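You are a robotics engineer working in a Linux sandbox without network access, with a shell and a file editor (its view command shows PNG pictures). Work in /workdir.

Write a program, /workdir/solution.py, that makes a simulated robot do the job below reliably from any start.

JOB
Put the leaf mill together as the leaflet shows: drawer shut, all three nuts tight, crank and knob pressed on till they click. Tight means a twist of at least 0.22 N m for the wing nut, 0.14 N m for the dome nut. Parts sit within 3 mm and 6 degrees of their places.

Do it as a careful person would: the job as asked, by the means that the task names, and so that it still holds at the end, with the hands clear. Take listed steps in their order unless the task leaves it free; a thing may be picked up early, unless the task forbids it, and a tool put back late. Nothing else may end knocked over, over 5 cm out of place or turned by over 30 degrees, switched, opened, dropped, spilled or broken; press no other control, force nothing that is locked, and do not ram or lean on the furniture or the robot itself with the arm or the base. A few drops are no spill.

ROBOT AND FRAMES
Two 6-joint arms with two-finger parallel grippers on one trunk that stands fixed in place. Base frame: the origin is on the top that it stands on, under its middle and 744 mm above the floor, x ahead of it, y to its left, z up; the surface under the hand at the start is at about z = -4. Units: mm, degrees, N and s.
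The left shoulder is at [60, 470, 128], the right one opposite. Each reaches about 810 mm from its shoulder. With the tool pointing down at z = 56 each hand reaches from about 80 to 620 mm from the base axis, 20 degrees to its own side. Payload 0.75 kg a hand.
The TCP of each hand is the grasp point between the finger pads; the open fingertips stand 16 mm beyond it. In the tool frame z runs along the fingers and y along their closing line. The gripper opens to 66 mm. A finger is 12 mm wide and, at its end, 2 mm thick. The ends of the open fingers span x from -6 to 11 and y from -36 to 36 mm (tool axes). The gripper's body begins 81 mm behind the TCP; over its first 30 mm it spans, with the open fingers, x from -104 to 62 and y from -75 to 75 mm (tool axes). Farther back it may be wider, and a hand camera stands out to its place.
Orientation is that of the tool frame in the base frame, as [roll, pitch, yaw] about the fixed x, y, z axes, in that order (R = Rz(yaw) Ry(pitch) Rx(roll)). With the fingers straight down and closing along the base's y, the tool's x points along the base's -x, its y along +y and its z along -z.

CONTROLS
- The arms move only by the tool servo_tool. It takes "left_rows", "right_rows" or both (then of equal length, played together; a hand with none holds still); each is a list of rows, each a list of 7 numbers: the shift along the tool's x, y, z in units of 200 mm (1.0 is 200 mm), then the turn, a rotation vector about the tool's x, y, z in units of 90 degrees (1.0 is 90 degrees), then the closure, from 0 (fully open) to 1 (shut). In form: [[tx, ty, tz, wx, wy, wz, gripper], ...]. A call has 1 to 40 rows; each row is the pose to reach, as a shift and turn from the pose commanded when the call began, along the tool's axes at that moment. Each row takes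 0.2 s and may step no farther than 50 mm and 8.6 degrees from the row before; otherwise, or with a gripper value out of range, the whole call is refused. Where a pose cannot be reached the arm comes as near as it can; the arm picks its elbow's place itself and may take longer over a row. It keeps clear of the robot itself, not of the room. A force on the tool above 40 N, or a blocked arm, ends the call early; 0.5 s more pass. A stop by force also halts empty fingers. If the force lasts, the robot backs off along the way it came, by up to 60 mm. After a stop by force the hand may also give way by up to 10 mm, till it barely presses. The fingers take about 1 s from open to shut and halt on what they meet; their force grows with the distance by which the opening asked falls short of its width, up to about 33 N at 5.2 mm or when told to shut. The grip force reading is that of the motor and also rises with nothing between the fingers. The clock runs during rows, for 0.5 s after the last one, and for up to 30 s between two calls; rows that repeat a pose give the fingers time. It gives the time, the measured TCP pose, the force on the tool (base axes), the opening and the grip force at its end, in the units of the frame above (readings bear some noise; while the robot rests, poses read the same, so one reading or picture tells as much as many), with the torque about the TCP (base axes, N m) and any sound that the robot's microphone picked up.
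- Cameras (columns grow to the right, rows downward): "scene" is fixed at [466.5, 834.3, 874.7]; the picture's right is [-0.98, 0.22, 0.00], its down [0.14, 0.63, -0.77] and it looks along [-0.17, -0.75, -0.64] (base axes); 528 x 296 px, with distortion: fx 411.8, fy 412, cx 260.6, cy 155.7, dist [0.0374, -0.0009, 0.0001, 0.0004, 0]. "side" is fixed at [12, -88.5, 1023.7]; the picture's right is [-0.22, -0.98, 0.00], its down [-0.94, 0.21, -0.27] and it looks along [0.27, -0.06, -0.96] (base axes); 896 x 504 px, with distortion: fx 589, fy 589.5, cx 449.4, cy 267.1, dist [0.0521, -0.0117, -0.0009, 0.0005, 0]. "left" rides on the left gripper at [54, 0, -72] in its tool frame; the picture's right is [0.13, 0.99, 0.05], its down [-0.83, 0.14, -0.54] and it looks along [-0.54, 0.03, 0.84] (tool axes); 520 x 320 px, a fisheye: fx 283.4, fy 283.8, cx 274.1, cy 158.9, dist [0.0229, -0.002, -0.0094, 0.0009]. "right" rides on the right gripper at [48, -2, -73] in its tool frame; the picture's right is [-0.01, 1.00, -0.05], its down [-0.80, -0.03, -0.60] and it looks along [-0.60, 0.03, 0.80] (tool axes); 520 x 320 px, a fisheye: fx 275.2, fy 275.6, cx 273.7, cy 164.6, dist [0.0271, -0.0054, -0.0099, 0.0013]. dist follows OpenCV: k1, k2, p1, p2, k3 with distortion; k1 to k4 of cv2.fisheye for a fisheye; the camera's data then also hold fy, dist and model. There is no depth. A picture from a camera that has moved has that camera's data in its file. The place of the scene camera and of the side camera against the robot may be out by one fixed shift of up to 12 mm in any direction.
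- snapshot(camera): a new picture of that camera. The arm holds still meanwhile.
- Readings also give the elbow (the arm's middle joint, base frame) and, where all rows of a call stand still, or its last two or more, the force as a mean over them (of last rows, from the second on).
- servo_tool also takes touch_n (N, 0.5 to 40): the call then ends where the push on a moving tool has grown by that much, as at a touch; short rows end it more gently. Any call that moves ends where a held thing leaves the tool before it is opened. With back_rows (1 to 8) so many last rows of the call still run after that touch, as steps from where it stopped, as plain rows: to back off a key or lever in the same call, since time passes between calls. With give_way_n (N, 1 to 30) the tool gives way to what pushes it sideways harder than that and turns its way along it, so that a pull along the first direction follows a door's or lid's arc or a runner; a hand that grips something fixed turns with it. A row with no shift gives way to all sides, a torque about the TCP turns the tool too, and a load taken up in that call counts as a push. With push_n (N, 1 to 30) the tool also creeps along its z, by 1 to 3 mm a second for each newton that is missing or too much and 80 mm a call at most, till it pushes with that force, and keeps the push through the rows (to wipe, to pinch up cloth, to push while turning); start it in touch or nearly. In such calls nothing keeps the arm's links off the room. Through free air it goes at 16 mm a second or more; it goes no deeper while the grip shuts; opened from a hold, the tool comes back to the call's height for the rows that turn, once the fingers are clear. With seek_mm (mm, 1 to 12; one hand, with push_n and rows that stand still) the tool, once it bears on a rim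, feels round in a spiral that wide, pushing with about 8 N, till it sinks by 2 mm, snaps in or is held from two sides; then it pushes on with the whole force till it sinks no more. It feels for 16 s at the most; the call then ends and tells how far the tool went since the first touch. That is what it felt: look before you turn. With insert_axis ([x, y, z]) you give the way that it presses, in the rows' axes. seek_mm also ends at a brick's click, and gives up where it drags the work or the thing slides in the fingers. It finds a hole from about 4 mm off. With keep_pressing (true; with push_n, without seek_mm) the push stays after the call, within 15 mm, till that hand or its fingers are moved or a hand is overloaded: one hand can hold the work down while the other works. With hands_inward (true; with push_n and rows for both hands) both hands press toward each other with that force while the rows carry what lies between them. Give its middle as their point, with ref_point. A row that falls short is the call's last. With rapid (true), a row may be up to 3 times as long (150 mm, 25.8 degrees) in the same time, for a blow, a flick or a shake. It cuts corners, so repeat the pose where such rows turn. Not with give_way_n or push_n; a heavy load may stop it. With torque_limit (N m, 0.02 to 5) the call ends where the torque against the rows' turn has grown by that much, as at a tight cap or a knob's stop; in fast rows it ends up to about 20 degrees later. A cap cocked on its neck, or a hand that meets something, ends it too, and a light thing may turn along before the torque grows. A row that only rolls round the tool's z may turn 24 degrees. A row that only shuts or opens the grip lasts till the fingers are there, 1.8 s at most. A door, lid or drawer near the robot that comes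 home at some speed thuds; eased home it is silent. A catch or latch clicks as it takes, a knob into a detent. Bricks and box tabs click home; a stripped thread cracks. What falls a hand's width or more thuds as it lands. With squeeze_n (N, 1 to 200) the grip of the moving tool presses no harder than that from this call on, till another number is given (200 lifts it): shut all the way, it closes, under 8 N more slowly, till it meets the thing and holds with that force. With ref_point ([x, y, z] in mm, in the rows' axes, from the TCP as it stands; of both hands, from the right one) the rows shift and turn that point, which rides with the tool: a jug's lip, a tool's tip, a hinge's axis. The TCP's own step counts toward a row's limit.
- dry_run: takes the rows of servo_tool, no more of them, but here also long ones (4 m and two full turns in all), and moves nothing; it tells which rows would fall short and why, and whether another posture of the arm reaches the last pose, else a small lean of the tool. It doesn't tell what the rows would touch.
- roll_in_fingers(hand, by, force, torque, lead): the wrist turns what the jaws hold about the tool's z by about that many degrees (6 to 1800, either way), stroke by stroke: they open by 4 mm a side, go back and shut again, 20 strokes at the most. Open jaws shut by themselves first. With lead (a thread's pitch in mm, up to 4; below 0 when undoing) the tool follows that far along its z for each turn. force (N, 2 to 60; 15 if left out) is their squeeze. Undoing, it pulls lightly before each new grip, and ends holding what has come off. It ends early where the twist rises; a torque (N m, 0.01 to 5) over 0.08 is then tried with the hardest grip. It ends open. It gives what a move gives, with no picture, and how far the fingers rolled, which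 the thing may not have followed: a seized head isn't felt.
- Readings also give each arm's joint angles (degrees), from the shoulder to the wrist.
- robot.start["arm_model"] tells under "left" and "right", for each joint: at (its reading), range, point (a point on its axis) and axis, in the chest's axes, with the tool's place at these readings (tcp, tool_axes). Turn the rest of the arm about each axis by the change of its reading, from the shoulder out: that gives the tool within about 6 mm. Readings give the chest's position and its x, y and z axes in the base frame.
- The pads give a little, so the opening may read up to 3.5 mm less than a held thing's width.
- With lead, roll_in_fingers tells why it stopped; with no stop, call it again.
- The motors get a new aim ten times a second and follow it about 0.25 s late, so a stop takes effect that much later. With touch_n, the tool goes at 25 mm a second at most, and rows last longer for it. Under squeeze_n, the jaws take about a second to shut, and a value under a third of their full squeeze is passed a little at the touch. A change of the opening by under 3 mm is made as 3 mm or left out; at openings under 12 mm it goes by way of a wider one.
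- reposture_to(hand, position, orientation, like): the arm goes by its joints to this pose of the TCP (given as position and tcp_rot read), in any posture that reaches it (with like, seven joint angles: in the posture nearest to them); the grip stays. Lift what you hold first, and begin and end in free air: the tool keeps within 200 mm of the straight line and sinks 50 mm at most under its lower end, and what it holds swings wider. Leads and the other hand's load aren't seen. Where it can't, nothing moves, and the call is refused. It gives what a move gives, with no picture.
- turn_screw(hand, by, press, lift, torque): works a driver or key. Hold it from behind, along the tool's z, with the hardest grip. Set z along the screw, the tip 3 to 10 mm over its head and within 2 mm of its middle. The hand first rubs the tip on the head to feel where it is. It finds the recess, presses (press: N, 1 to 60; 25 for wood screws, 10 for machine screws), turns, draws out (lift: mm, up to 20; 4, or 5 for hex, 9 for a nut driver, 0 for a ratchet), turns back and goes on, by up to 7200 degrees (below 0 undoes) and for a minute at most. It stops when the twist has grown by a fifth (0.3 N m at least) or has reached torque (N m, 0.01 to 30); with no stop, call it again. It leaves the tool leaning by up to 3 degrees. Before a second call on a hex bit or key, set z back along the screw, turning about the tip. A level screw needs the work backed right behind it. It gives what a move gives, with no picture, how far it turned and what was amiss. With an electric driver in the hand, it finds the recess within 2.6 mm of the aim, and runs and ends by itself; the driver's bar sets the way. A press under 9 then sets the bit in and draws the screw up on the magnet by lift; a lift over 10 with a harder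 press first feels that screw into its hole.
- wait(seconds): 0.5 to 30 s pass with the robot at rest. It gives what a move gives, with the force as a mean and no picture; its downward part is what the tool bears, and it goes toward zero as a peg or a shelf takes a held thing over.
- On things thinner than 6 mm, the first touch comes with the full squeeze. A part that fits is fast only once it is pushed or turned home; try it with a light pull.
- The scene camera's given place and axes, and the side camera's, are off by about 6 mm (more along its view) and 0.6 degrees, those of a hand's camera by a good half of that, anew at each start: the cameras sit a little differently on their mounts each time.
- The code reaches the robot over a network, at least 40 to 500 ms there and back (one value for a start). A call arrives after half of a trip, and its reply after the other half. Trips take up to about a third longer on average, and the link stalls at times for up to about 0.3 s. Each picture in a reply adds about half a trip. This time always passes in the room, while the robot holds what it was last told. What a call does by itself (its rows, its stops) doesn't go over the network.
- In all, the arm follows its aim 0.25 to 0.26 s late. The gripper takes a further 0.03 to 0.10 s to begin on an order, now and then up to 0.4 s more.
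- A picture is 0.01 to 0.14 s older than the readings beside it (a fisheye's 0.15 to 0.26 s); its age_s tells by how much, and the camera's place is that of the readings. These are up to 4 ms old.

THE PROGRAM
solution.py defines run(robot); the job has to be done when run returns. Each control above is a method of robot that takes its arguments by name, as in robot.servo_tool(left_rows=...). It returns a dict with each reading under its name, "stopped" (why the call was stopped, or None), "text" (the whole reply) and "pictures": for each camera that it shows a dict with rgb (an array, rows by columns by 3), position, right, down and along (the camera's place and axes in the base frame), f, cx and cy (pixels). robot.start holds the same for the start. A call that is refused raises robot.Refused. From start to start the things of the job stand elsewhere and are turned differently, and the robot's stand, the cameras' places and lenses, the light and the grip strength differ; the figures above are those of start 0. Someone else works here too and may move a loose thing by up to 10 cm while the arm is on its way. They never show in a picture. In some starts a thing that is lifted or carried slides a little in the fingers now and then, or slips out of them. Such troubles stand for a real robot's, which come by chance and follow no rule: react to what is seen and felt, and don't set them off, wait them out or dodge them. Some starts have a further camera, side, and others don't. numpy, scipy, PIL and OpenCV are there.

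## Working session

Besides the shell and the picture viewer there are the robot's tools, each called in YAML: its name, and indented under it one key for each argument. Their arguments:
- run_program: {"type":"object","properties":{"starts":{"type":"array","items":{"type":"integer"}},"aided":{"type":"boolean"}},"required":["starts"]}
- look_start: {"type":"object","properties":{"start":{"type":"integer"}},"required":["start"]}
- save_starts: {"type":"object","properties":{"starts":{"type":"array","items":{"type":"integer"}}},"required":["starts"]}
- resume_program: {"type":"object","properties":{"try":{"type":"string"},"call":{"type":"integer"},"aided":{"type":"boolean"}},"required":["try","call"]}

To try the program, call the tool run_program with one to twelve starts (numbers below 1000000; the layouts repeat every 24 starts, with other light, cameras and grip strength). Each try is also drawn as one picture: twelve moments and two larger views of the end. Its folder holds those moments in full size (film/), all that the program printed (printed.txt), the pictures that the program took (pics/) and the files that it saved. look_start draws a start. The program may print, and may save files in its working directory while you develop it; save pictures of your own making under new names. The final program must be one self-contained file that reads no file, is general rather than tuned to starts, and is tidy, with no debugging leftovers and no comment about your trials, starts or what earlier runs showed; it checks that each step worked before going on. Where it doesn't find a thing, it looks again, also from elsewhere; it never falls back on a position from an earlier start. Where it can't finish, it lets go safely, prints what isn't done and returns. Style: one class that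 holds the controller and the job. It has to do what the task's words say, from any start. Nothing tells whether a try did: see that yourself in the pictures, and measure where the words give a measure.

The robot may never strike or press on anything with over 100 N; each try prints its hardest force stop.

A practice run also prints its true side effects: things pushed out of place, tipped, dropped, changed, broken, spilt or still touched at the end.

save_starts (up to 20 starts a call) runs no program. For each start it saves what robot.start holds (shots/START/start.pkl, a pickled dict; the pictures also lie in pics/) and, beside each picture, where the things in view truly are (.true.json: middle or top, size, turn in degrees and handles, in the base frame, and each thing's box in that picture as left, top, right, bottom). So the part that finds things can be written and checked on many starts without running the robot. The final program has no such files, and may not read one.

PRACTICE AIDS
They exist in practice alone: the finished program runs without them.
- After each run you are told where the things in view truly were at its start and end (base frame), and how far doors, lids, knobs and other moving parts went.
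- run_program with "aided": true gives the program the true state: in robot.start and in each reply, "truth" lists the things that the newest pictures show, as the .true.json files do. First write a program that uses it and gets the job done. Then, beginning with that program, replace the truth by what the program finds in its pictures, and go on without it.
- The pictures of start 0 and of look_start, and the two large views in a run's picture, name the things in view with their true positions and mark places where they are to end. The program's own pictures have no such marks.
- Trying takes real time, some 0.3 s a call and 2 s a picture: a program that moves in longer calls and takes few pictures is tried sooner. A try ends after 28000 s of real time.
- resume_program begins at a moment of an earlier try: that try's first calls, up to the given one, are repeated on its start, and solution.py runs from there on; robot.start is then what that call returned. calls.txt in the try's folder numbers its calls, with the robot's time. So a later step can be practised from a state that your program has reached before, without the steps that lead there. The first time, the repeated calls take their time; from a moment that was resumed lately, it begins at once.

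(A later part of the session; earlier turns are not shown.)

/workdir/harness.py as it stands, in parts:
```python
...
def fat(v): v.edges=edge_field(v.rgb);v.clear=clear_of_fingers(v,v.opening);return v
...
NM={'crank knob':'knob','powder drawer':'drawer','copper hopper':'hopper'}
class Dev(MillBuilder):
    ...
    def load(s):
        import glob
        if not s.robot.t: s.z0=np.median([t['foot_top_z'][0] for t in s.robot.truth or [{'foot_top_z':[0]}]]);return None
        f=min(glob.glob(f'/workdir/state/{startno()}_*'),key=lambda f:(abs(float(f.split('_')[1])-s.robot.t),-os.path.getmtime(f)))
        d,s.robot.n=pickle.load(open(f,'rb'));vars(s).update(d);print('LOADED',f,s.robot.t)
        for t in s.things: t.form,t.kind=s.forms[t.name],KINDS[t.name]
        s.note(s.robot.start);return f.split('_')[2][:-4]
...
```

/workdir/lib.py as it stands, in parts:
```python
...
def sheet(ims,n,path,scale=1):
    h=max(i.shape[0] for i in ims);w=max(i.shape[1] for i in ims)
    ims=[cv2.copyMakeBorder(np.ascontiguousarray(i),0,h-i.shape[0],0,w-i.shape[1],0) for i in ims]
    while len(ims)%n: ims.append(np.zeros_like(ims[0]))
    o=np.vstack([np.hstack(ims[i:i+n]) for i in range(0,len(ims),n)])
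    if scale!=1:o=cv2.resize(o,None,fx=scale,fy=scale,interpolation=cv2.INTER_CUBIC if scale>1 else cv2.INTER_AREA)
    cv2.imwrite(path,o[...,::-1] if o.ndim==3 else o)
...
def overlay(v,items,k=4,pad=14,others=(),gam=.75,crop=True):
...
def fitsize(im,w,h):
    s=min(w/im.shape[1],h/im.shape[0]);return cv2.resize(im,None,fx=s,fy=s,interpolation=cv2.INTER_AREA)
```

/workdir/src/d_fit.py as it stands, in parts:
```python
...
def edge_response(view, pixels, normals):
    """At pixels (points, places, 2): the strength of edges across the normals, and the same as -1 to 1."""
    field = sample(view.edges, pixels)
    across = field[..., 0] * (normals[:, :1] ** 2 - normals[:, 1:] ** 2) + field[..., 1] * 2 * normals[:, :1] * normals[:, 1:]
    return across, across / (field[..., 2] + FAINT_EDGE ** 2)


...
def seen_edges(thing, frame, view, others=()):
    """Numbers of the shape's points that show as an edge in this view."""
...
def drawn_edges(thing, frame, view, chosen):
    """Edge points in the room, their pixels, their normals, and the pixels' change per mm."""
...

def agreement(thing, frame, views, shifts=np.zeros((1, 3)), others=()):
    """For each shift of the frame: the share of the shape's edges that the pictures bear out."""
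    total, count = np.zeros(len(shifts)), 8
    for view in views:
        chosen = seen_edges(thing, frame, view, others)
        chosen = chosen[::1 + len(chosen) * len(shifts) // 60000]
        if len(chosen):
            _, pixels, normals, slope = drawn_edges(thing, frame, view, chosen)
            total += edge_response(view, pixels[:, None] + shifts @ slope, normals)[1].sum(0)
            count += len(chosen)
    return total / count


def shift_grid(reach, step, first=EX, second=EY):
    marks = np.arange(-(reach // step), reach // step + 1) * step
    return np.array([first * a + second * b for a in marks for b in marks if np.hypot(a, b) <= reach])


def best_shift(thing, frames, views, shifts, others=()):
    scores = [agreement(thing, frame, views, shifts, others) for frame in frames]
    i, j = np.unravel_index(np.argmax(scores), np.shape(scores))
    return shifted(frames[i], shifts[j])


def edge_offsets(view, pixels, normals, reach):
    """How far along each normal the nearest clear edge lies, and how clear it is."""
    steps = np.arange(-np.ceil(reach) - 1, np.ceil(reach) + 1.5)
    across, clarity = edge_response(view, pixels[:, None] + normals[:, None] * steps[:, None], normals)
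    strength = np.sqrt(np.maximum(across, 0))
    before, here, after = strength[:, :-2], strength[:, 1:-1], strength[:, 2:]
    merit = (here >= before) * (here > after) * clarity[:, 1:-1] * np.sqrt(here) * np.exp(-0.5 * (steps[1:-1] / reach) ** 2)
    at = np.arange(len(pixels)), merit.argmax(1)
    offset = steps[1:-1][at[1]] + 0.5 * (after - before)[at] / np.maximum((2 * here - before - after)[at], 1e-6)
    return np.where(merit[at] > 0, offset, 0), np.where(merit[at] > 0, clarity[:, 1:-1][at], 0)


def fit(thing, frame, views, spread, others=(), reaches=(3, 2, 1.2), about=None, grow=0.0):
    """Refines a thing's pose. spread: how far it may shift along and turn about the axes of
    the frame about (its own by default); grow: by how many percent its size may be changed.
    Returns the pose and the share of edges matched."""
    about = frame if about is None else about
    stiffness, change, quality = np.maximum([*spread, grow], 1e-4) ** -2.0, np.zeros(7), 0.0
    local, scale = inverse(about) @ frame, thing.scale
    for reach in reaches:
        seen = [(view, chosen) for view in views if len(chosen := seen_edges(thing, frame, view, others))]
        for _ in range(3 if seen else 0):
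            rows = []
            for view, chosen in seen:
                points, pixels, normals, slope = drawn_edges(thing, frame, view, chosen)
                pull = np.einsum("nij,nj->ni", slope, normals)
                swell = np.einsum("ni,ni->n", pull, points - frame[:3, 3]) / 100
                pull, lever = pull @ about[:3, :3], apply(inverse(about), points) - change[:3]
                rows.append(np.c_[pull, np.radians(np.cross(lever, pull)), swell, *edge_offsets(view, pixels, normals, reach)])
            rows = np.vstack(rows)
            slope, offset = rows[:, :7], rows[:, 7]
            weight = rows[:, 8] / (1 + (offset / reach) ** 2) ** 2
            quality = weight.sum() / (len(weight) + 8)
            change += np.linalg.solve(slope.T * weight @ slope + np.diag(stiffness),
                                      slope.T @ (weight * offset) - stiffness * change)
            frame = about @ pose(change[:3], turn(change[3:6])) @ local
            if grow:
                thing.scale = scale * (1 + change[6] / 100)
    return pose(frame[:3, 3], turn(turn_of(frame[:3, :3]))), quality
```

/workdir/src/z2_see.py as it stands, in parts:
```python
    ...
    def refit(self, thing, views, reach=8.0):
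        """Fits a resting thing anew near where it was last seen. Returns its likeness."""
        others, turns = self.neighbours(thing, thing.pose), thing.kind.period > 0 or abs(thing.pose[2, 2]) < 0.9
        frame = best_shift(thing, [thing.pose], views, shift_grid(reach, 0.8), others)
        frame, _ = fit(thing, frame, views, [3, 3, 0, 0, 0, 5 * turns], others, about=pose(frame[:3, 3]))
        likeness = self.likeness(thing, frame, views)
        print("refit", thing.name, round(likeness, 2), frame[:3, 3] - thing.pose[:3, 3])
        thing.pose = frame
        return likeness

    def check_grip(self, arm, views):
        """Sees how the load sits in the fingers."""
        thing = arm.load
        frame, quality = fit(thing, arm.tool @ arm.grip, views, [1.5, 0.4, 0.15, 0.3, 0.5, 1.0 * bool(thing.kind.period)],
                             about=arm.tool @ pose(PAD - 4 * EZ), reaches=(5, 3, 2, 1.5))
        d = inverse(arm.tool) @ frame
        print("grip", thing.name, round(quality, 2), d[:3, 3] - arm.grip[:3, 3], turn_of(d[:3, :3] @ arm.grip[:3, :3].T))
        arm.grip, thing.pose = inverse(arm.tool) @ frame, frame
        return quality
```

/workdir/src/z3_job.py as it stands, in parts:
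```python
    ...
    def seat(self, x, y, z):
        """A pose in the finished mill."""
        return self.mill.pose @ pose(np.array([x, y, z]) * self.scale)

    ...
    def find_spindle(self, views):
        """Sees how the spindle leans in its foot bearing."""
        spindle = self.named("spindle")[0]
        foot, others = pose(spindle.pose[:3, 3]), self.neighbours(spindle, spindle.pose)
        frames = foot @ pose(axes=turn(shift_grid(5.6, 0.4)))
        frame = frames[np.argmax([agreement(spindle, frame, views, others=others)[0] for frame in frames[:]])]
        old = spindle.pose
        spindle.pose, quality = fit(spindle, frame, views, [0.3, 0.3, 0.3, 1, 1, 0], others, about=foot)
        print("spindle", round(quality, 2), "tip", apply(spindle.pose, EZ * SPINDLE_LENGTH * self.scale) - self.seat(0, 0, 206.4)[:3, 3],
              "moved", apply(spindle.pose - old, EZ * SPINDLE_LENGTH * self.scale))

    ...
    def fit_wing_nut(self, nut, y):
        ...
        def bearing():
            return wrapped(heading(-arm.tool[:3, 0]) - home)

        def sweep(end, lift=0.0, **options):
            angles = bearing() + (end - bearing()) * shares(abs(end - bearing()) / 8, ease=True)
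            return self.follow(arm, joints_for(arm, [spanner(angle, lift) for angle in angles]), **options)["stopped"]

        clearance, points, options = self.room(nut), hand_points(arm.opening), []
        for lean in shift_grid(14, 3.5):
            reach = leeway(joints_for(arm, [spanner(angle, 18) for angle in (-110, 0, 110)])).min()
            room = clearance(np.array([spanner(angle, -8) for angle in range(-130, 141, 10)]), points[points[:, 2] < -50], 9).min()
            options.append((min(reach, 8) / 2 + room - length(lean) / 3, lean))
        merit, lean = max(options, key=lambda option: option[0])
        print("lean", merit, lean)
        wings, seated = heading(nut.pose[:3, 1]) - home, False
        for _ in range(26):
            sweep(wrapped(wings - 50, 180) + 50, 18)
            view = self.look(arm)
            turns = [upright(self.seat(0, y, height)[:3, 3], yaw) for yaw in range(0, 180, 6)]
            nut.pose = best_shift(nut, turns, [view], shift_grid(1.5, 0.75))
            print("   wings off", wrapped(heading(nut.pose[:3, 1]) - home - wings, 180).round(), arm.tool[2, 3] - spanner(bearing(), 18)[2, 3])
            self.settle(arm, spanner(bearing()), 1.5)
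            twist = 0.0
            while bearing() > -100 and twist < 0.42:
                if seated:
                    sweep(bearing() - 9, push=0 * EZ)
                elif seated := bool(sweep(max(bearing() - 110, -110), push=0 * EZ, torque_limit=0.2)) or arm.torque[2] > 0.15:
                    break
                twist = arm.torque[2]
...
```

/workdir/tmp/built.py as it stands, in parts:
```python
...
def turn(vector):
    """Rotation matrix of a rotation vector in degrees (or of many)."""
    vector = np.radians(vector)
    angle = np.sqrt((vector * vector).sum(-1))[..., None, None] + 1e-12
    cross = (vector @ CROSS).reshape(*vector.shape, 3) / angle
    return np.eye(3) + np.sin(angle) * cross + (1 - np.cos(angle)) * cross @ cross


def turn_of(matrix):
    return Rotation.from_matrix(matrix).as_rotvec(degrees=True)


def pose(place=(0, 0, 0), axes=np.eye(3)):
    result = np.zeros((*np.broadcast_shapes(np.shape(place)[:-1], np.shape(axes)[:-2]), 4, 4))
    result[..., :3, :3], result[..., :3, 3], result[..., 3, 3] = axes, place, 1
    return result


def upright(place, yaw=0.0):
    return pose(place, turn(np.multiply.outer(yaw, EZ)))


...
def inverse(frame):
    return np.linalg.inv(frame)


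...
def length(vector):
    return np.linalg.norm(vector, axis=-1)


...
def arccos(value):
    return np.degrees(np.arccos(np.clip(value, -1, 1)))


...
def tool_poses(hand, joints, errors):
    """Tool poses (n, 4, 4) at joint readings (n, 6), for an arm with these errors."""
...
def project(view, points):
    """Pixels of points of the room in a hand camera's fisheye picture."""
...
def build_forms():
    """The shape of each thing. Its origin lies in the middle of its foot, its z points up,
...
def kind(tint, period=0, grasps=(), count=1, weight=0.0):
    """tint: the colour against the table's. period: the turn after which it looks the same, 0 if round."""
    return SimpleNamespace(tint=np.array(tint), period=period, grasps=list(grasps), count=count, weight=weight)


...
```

View /workdir/tmp/a.png

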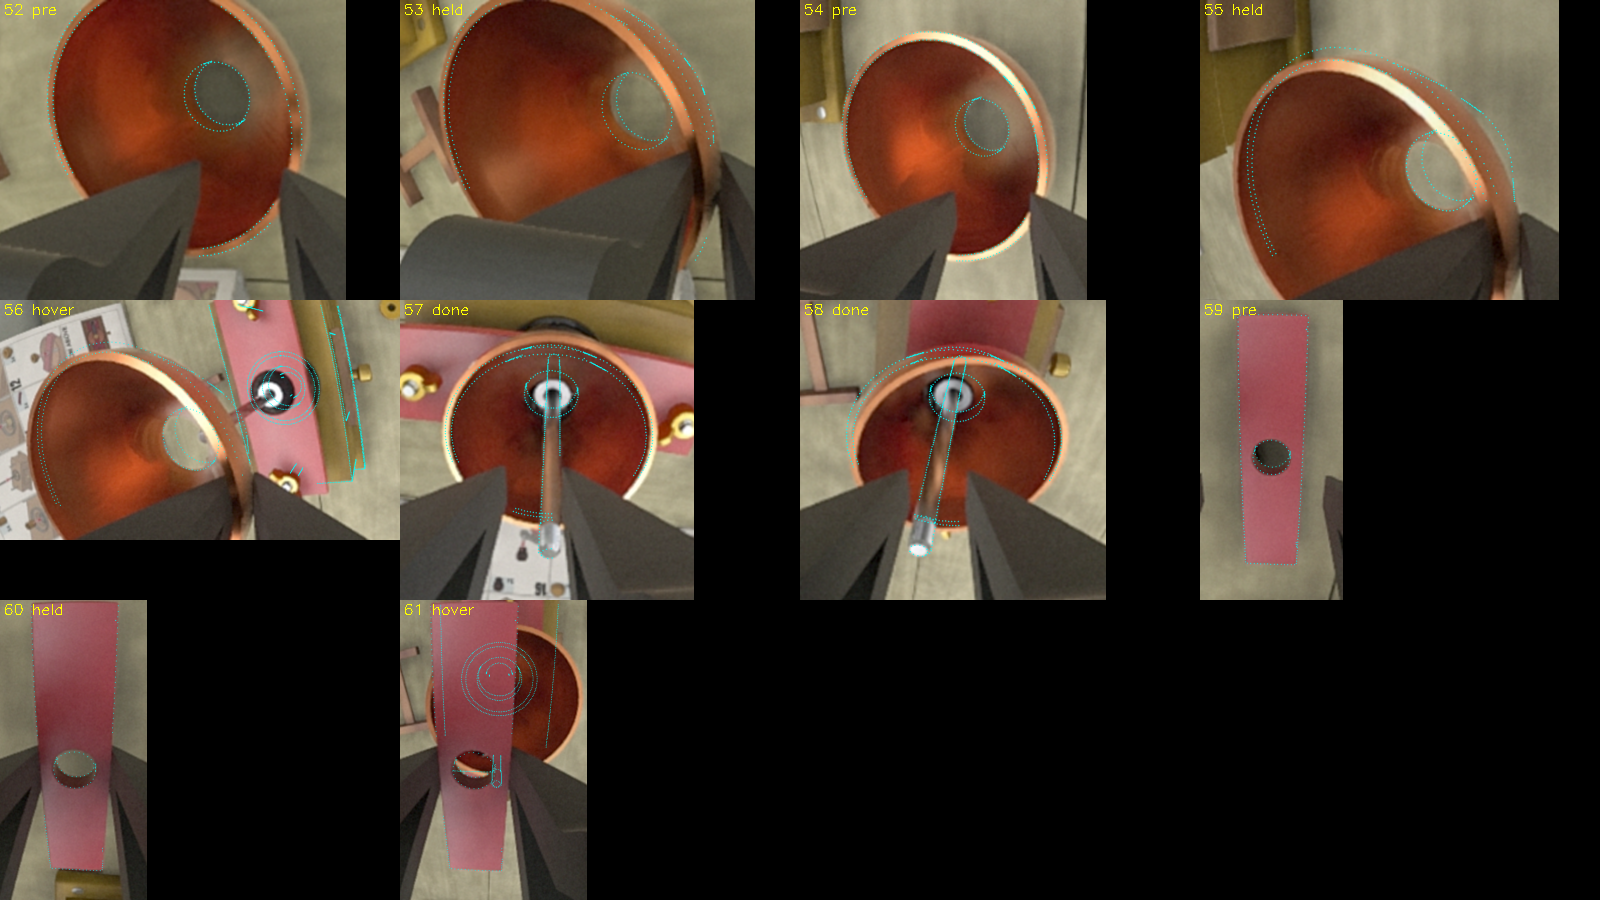

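```bash
cd /workdir && python3 - <<'E'
p='src/d_fit.py';s=open(p).read()
a=s.index("def agreement(");b=s.index("def edge_offsets")
s=s[:a]+'''def agreement(thing, frame, views, others=(), moves=np.eye(4)[None]):
    """For each small move of the frame: the share of the shape's edges that the pictures bear out."""
    total, count = np.zeros(len(moves)), 8
    for view in views:
        chosen = seen_edges(thing, frame, view, others)
        chosen = chosen[::1 + len(chosen) * len(moves) // 200000]
        if len(chosen):
            points, _, normals, _ = drawn_edges(thing, frame, view, chosen)
            moved = (points @ moves[:, :3, :3].reshape(-1, 3).T).reshape(len(points), -1, 3) + moves[:, :3, 3]
            total += edge_response(view, project(view, moved), normals)[1].sum(0)
            count += len(chosen)
    return total / count


def flat_grid(reach, step):
    """Level vectors on a grid, none longer than reach."""
    marks = np.arange(-(reach // step), reach // step + 1) * step
    return np.array([(x, y, 0) for x in marks for y in marks if np.hypot(x, y) <= reach])


'''+s[b:]
s=s.replace("reaches=(3, 2, 1.2), about=None, grow=0.0):","reaches=(3, 2, 1.2), about=None, grow=0.0, guess=(0,) * 6):")
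s=s.replace('''    Returns the pose and the share of edges matched."""''','''    guess: the shift and turn to begin with. Returns the pose and the share of edges matched."""''')
s=s.replace("** -2.0, np.zeros(7), 0.0","** -2.0, np.append(guess, 0.0), 0.0")
s=s.replace('''    for reach in reaches:
        seen =''','''    frame = about @ pose(change[:3], turn(change[3:6])) @ local
    for reach in reaches:
        seen =''')
s=s.rstrip('\n')+'''


def locate(thing, frame, views, spread, others=(), about=None):
    """As fit, but it first searches round the pose, so the thing may be well off it."""
    about = frame if about is None else about
    draws = np.random.default_rng(0).normal(size=(1500, 6)) * np.sign(spread)
    draws[0] = 0
    guesses = draws * spread
    scores = agreement(thing, frame, views, others, about @ pose(guesses[:, :3], turn(guesses[:, 3:])) @ inverse(about))
    best = np.argsort(0.003 * length(draws) ** 2 - scores)[:3]
    fits = [fit(thing, frame, views, spread, others, about=about, guess=guesses[i]) for i in (0, *best)]
    return fits[np.argmax([quality for _, quality in fits] + np.array([0.02, 0, 0, 0]))]
'''
open(p,'w').write(s)
p='src/z2_see.py';s=open(p).read()
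s=s.replace('''        frame = best_shift(thing, [thing.pose], views, shift_grid(reach, 0.8), others)
        frame, _ = fit(thing, frame, views, [3, 3, 0, 0, 0, 5 * turns], others, about=pose(frame[:3, 3]))
''','''        frame, _ = locate(thing, thing.pose, views, [3, 3, 0, 0, 0, 4 * turns], others, pose(thing.pose[:3, 3]))
''')
s=s.replace('''        frame, quality = fit(thing, arm.tool @ arm.grip, views, [1.5, 0.4, 0.15, 0.3, 0.5, 1.0 * bool(thing.kind.period)],
                             about=arm.tool @ pose(PAD - 4 * EZ), reaches=(5, 3, 2, 1.5))
''','''        play = [1.5, 0.5, 0.5, 2, 2.5, 6] if thing.name in ("hopper", "drawer") else [1.5, 0.4, 0.15, 0.3, 0.5, 1.0 * bool(thing.kind.period)]
        frame, quality = locate(thing, arm.tool @ arm.grip, views, play, about=arm.tool @ pose(PAD - 4 * EZ))
''')
open(p,'w').write(s)
p='src/z3_job.py';s=open(p).read()
s=s.replace('''        frames = foot @ pose(axes=turn(shift_grid(5.6, 0.4)))
        frame = frames[np.argmax([agreement(spindle, frame, views, others=others)[0] for frame in frames[:]])]
''','').replace("fit(spindle, frame, views, [0.3, 0.3, 0.3, 1, 1, 0], others, about=foot)","locate(spindle, foot, views, [0.2, 0.2, 0.05, 2.5, 2.5, 0], others)")
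s=s.replace("foot, others = pose(spindle.pose[:3, 3]),","foot, others = self.seat(0, 0, 62.4),")
s=s.replace("shift_grid(14, 3.5)","flat_grid(14, 3.5)")
s=s.replace('''            turns = [upright(self.seat(0, y, height)[:3, 3], yaw) for yaw in range(0, 180, 6)]
            nut.pose = best_shift(nut, turns, [view], shift_grid(1.5, 0.75))
''','''            nut.pose, _ = locate(nut, upright(self.seat(0, y, height)[:3, 3], home + wings + 90), [view], [0.8, 0.8, 0, 0, 0, 15])
''')
open(p,'w').write(s)
E
cat >> harness.py <<'E'
_F={}
def loadv(f):
    if not _F:_F.update(build_forms())
    v,T,tr=pickle.load(open(f,'rb'));v=fat(v);v.tool=tool_poses(v.arm.name,v.joints[None],v.arm.errors)[0]
    return v,[SimpleNamespace(name=n,pose=p,scale=s,form=_F[n],kind=KINDS[n]) for n,p,s in T],tr
E
python3 -c "
from harness import *
import glob
ims=[]
for f in sorted(glob.glob('runs/031_start6/v05[356]*.pkl')+glob.glob('runs/020_start[046]/v00[23]*.pkl')):
    v,T,tr=loadv(f);t=T[0];t0=time.time()
    F,q=locate(t,t.pose,[v],[1.5,.5,.5,2,2.5,6],about=v.tool@pose(PAD-4*EZ))
    d=pose(-PAD+4*EZ)@inverse(v.tool)@F@inverse(t.pose)@v.tool@pose(PAD-4*EZ)
    print(f[5:],round(q,2),d[:3,3],turn_of(d[:3,:3]),arccos(F[2,2]).round(1),[x['tilt'] for x in tr if NM.get(x['name'])==t.name],round(time.time()-t0,2))
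    ims.append(fitsize(overlay(v,[(t,F)],k=3,pad=20),520,330))
sheet(ims,3,'tmp/a.png')
"
```

```text
020_start0/v002_held.pkl 0.31 [ 0.76  0.25 -1.07] [-0.83  0.52 -0.38] 1.2 [0] 0.03
020_start0/v003_hover.pkl 0.39 [ 0.59  0.36 -1.08] [-0.79  1.41  0.12] 2.4 [0] 0.02
020_start4/v002_held.pkl 0.46 [-0.05 -0.03  0.12] [ 0.19 -0.26 -0.02] 1.4 [0] 0.03
020_start4/v003_hover.pkl 0.47 [ 0.04 -0.3   1.17] [ 0.81 -0.22 -0.05] 1.0 [1] 0.03
020_start6/v002_held.pkl 0.42 [ 0.06  0.35 -1.11] [-0.7   0.17 -0.14] 1.0 [0] 0.03
020_start6/v003_hover.pkl 0.45 [-0.64  0.84 -0.45] [-1.16 -0.42  0.73] 0.2 [1] 0.03
031_start6/v053_held.pkl 0.41 [ 0.28 -0.24  1.24] [ 1.99 -0.45 -0.79] 2.3 [2] 0.04
031_start6/v055_held.pkl 0.47 [-0.79 -1.11 -0.71] [ 3.68 -0.5  -1.74] 5.2 [5] 0.04
031_start6/v056_hover.pkl 0.49 [-0.95 -2.1  -0.18] [ 3.46 -1.59 -1.51] 3.8 [4] 0.04
```

View /workdir/tmp/a.png

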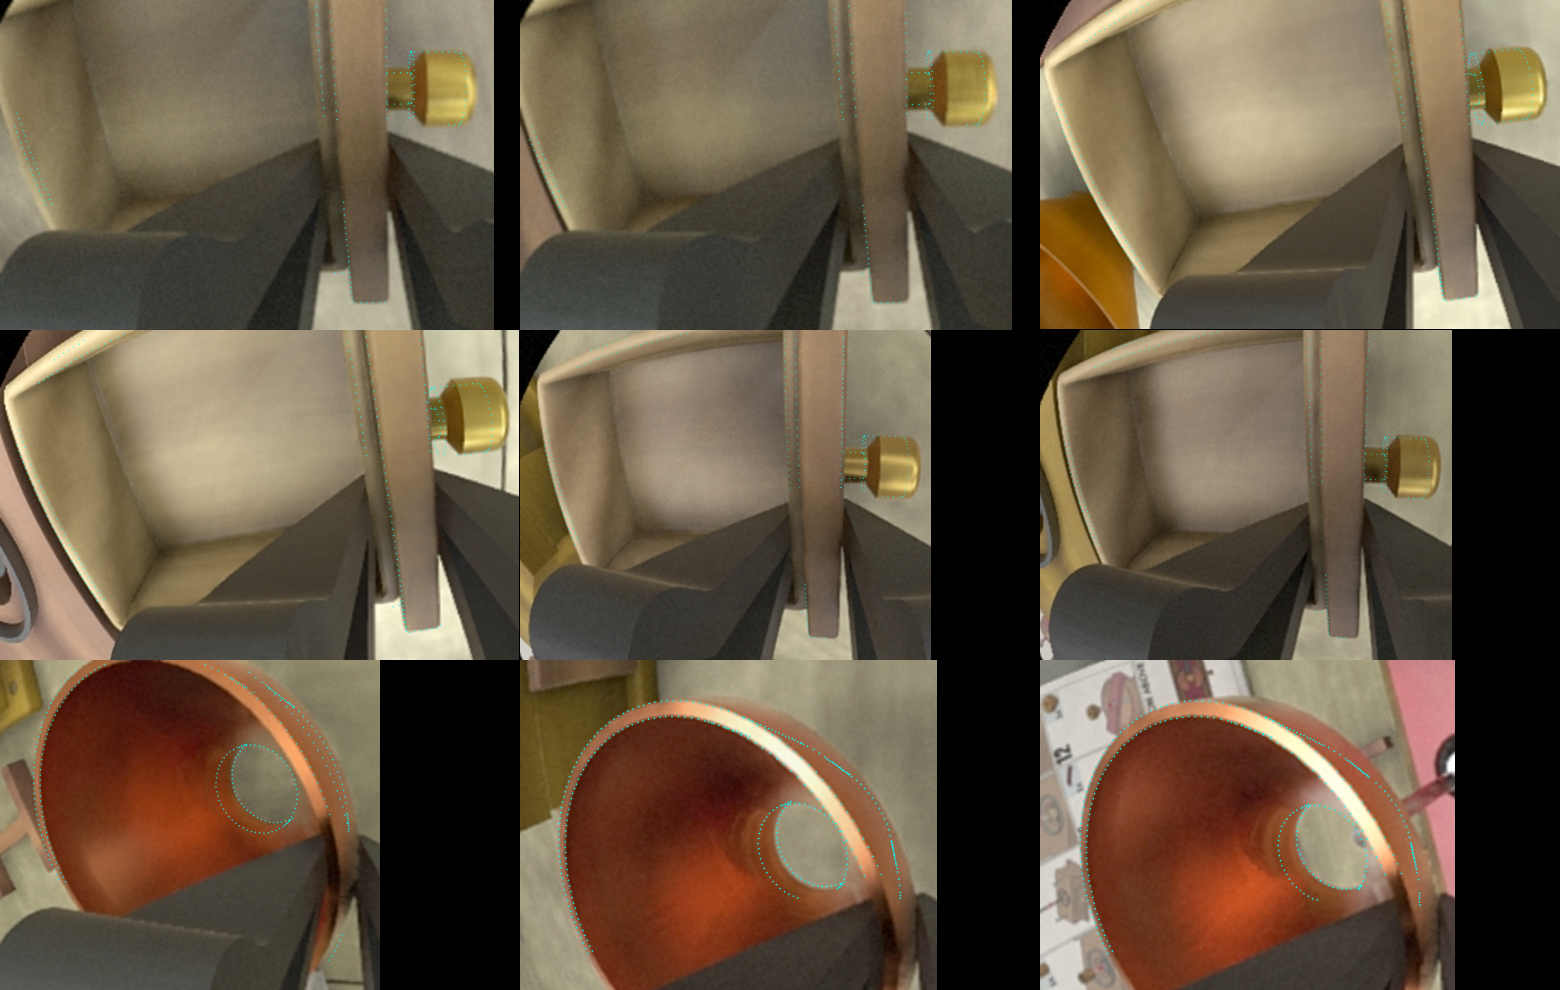

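```bash
cd /workdir && ls && wc -l src/*
```

```text
__pycache__
ba.py
data
dev.py
dev_steps.py
dev_survey.py
fitm.py
harness.py
kin.py
lg.sh
lib.py
pics
plot.py
runs
sheet.py
shots
solution.py
src
start0
state
t_cal.py
t_dims.py
t_fin.py
t_find.py
t_k.py
t_k2.py
t_k3.py
t_k4.py
t_k5.py
tmp
vote.py
  209 src/a_geom.py
  116 src/b_calib.py
  131 src/c_shape.py
  129 src/d_fit.py
   99 src/e_parts.py
  109 src/f_find.py
  166 src/z1_move.py
   88 src/z2_see.py
  257 src/z3_job.py
 1304 total
```

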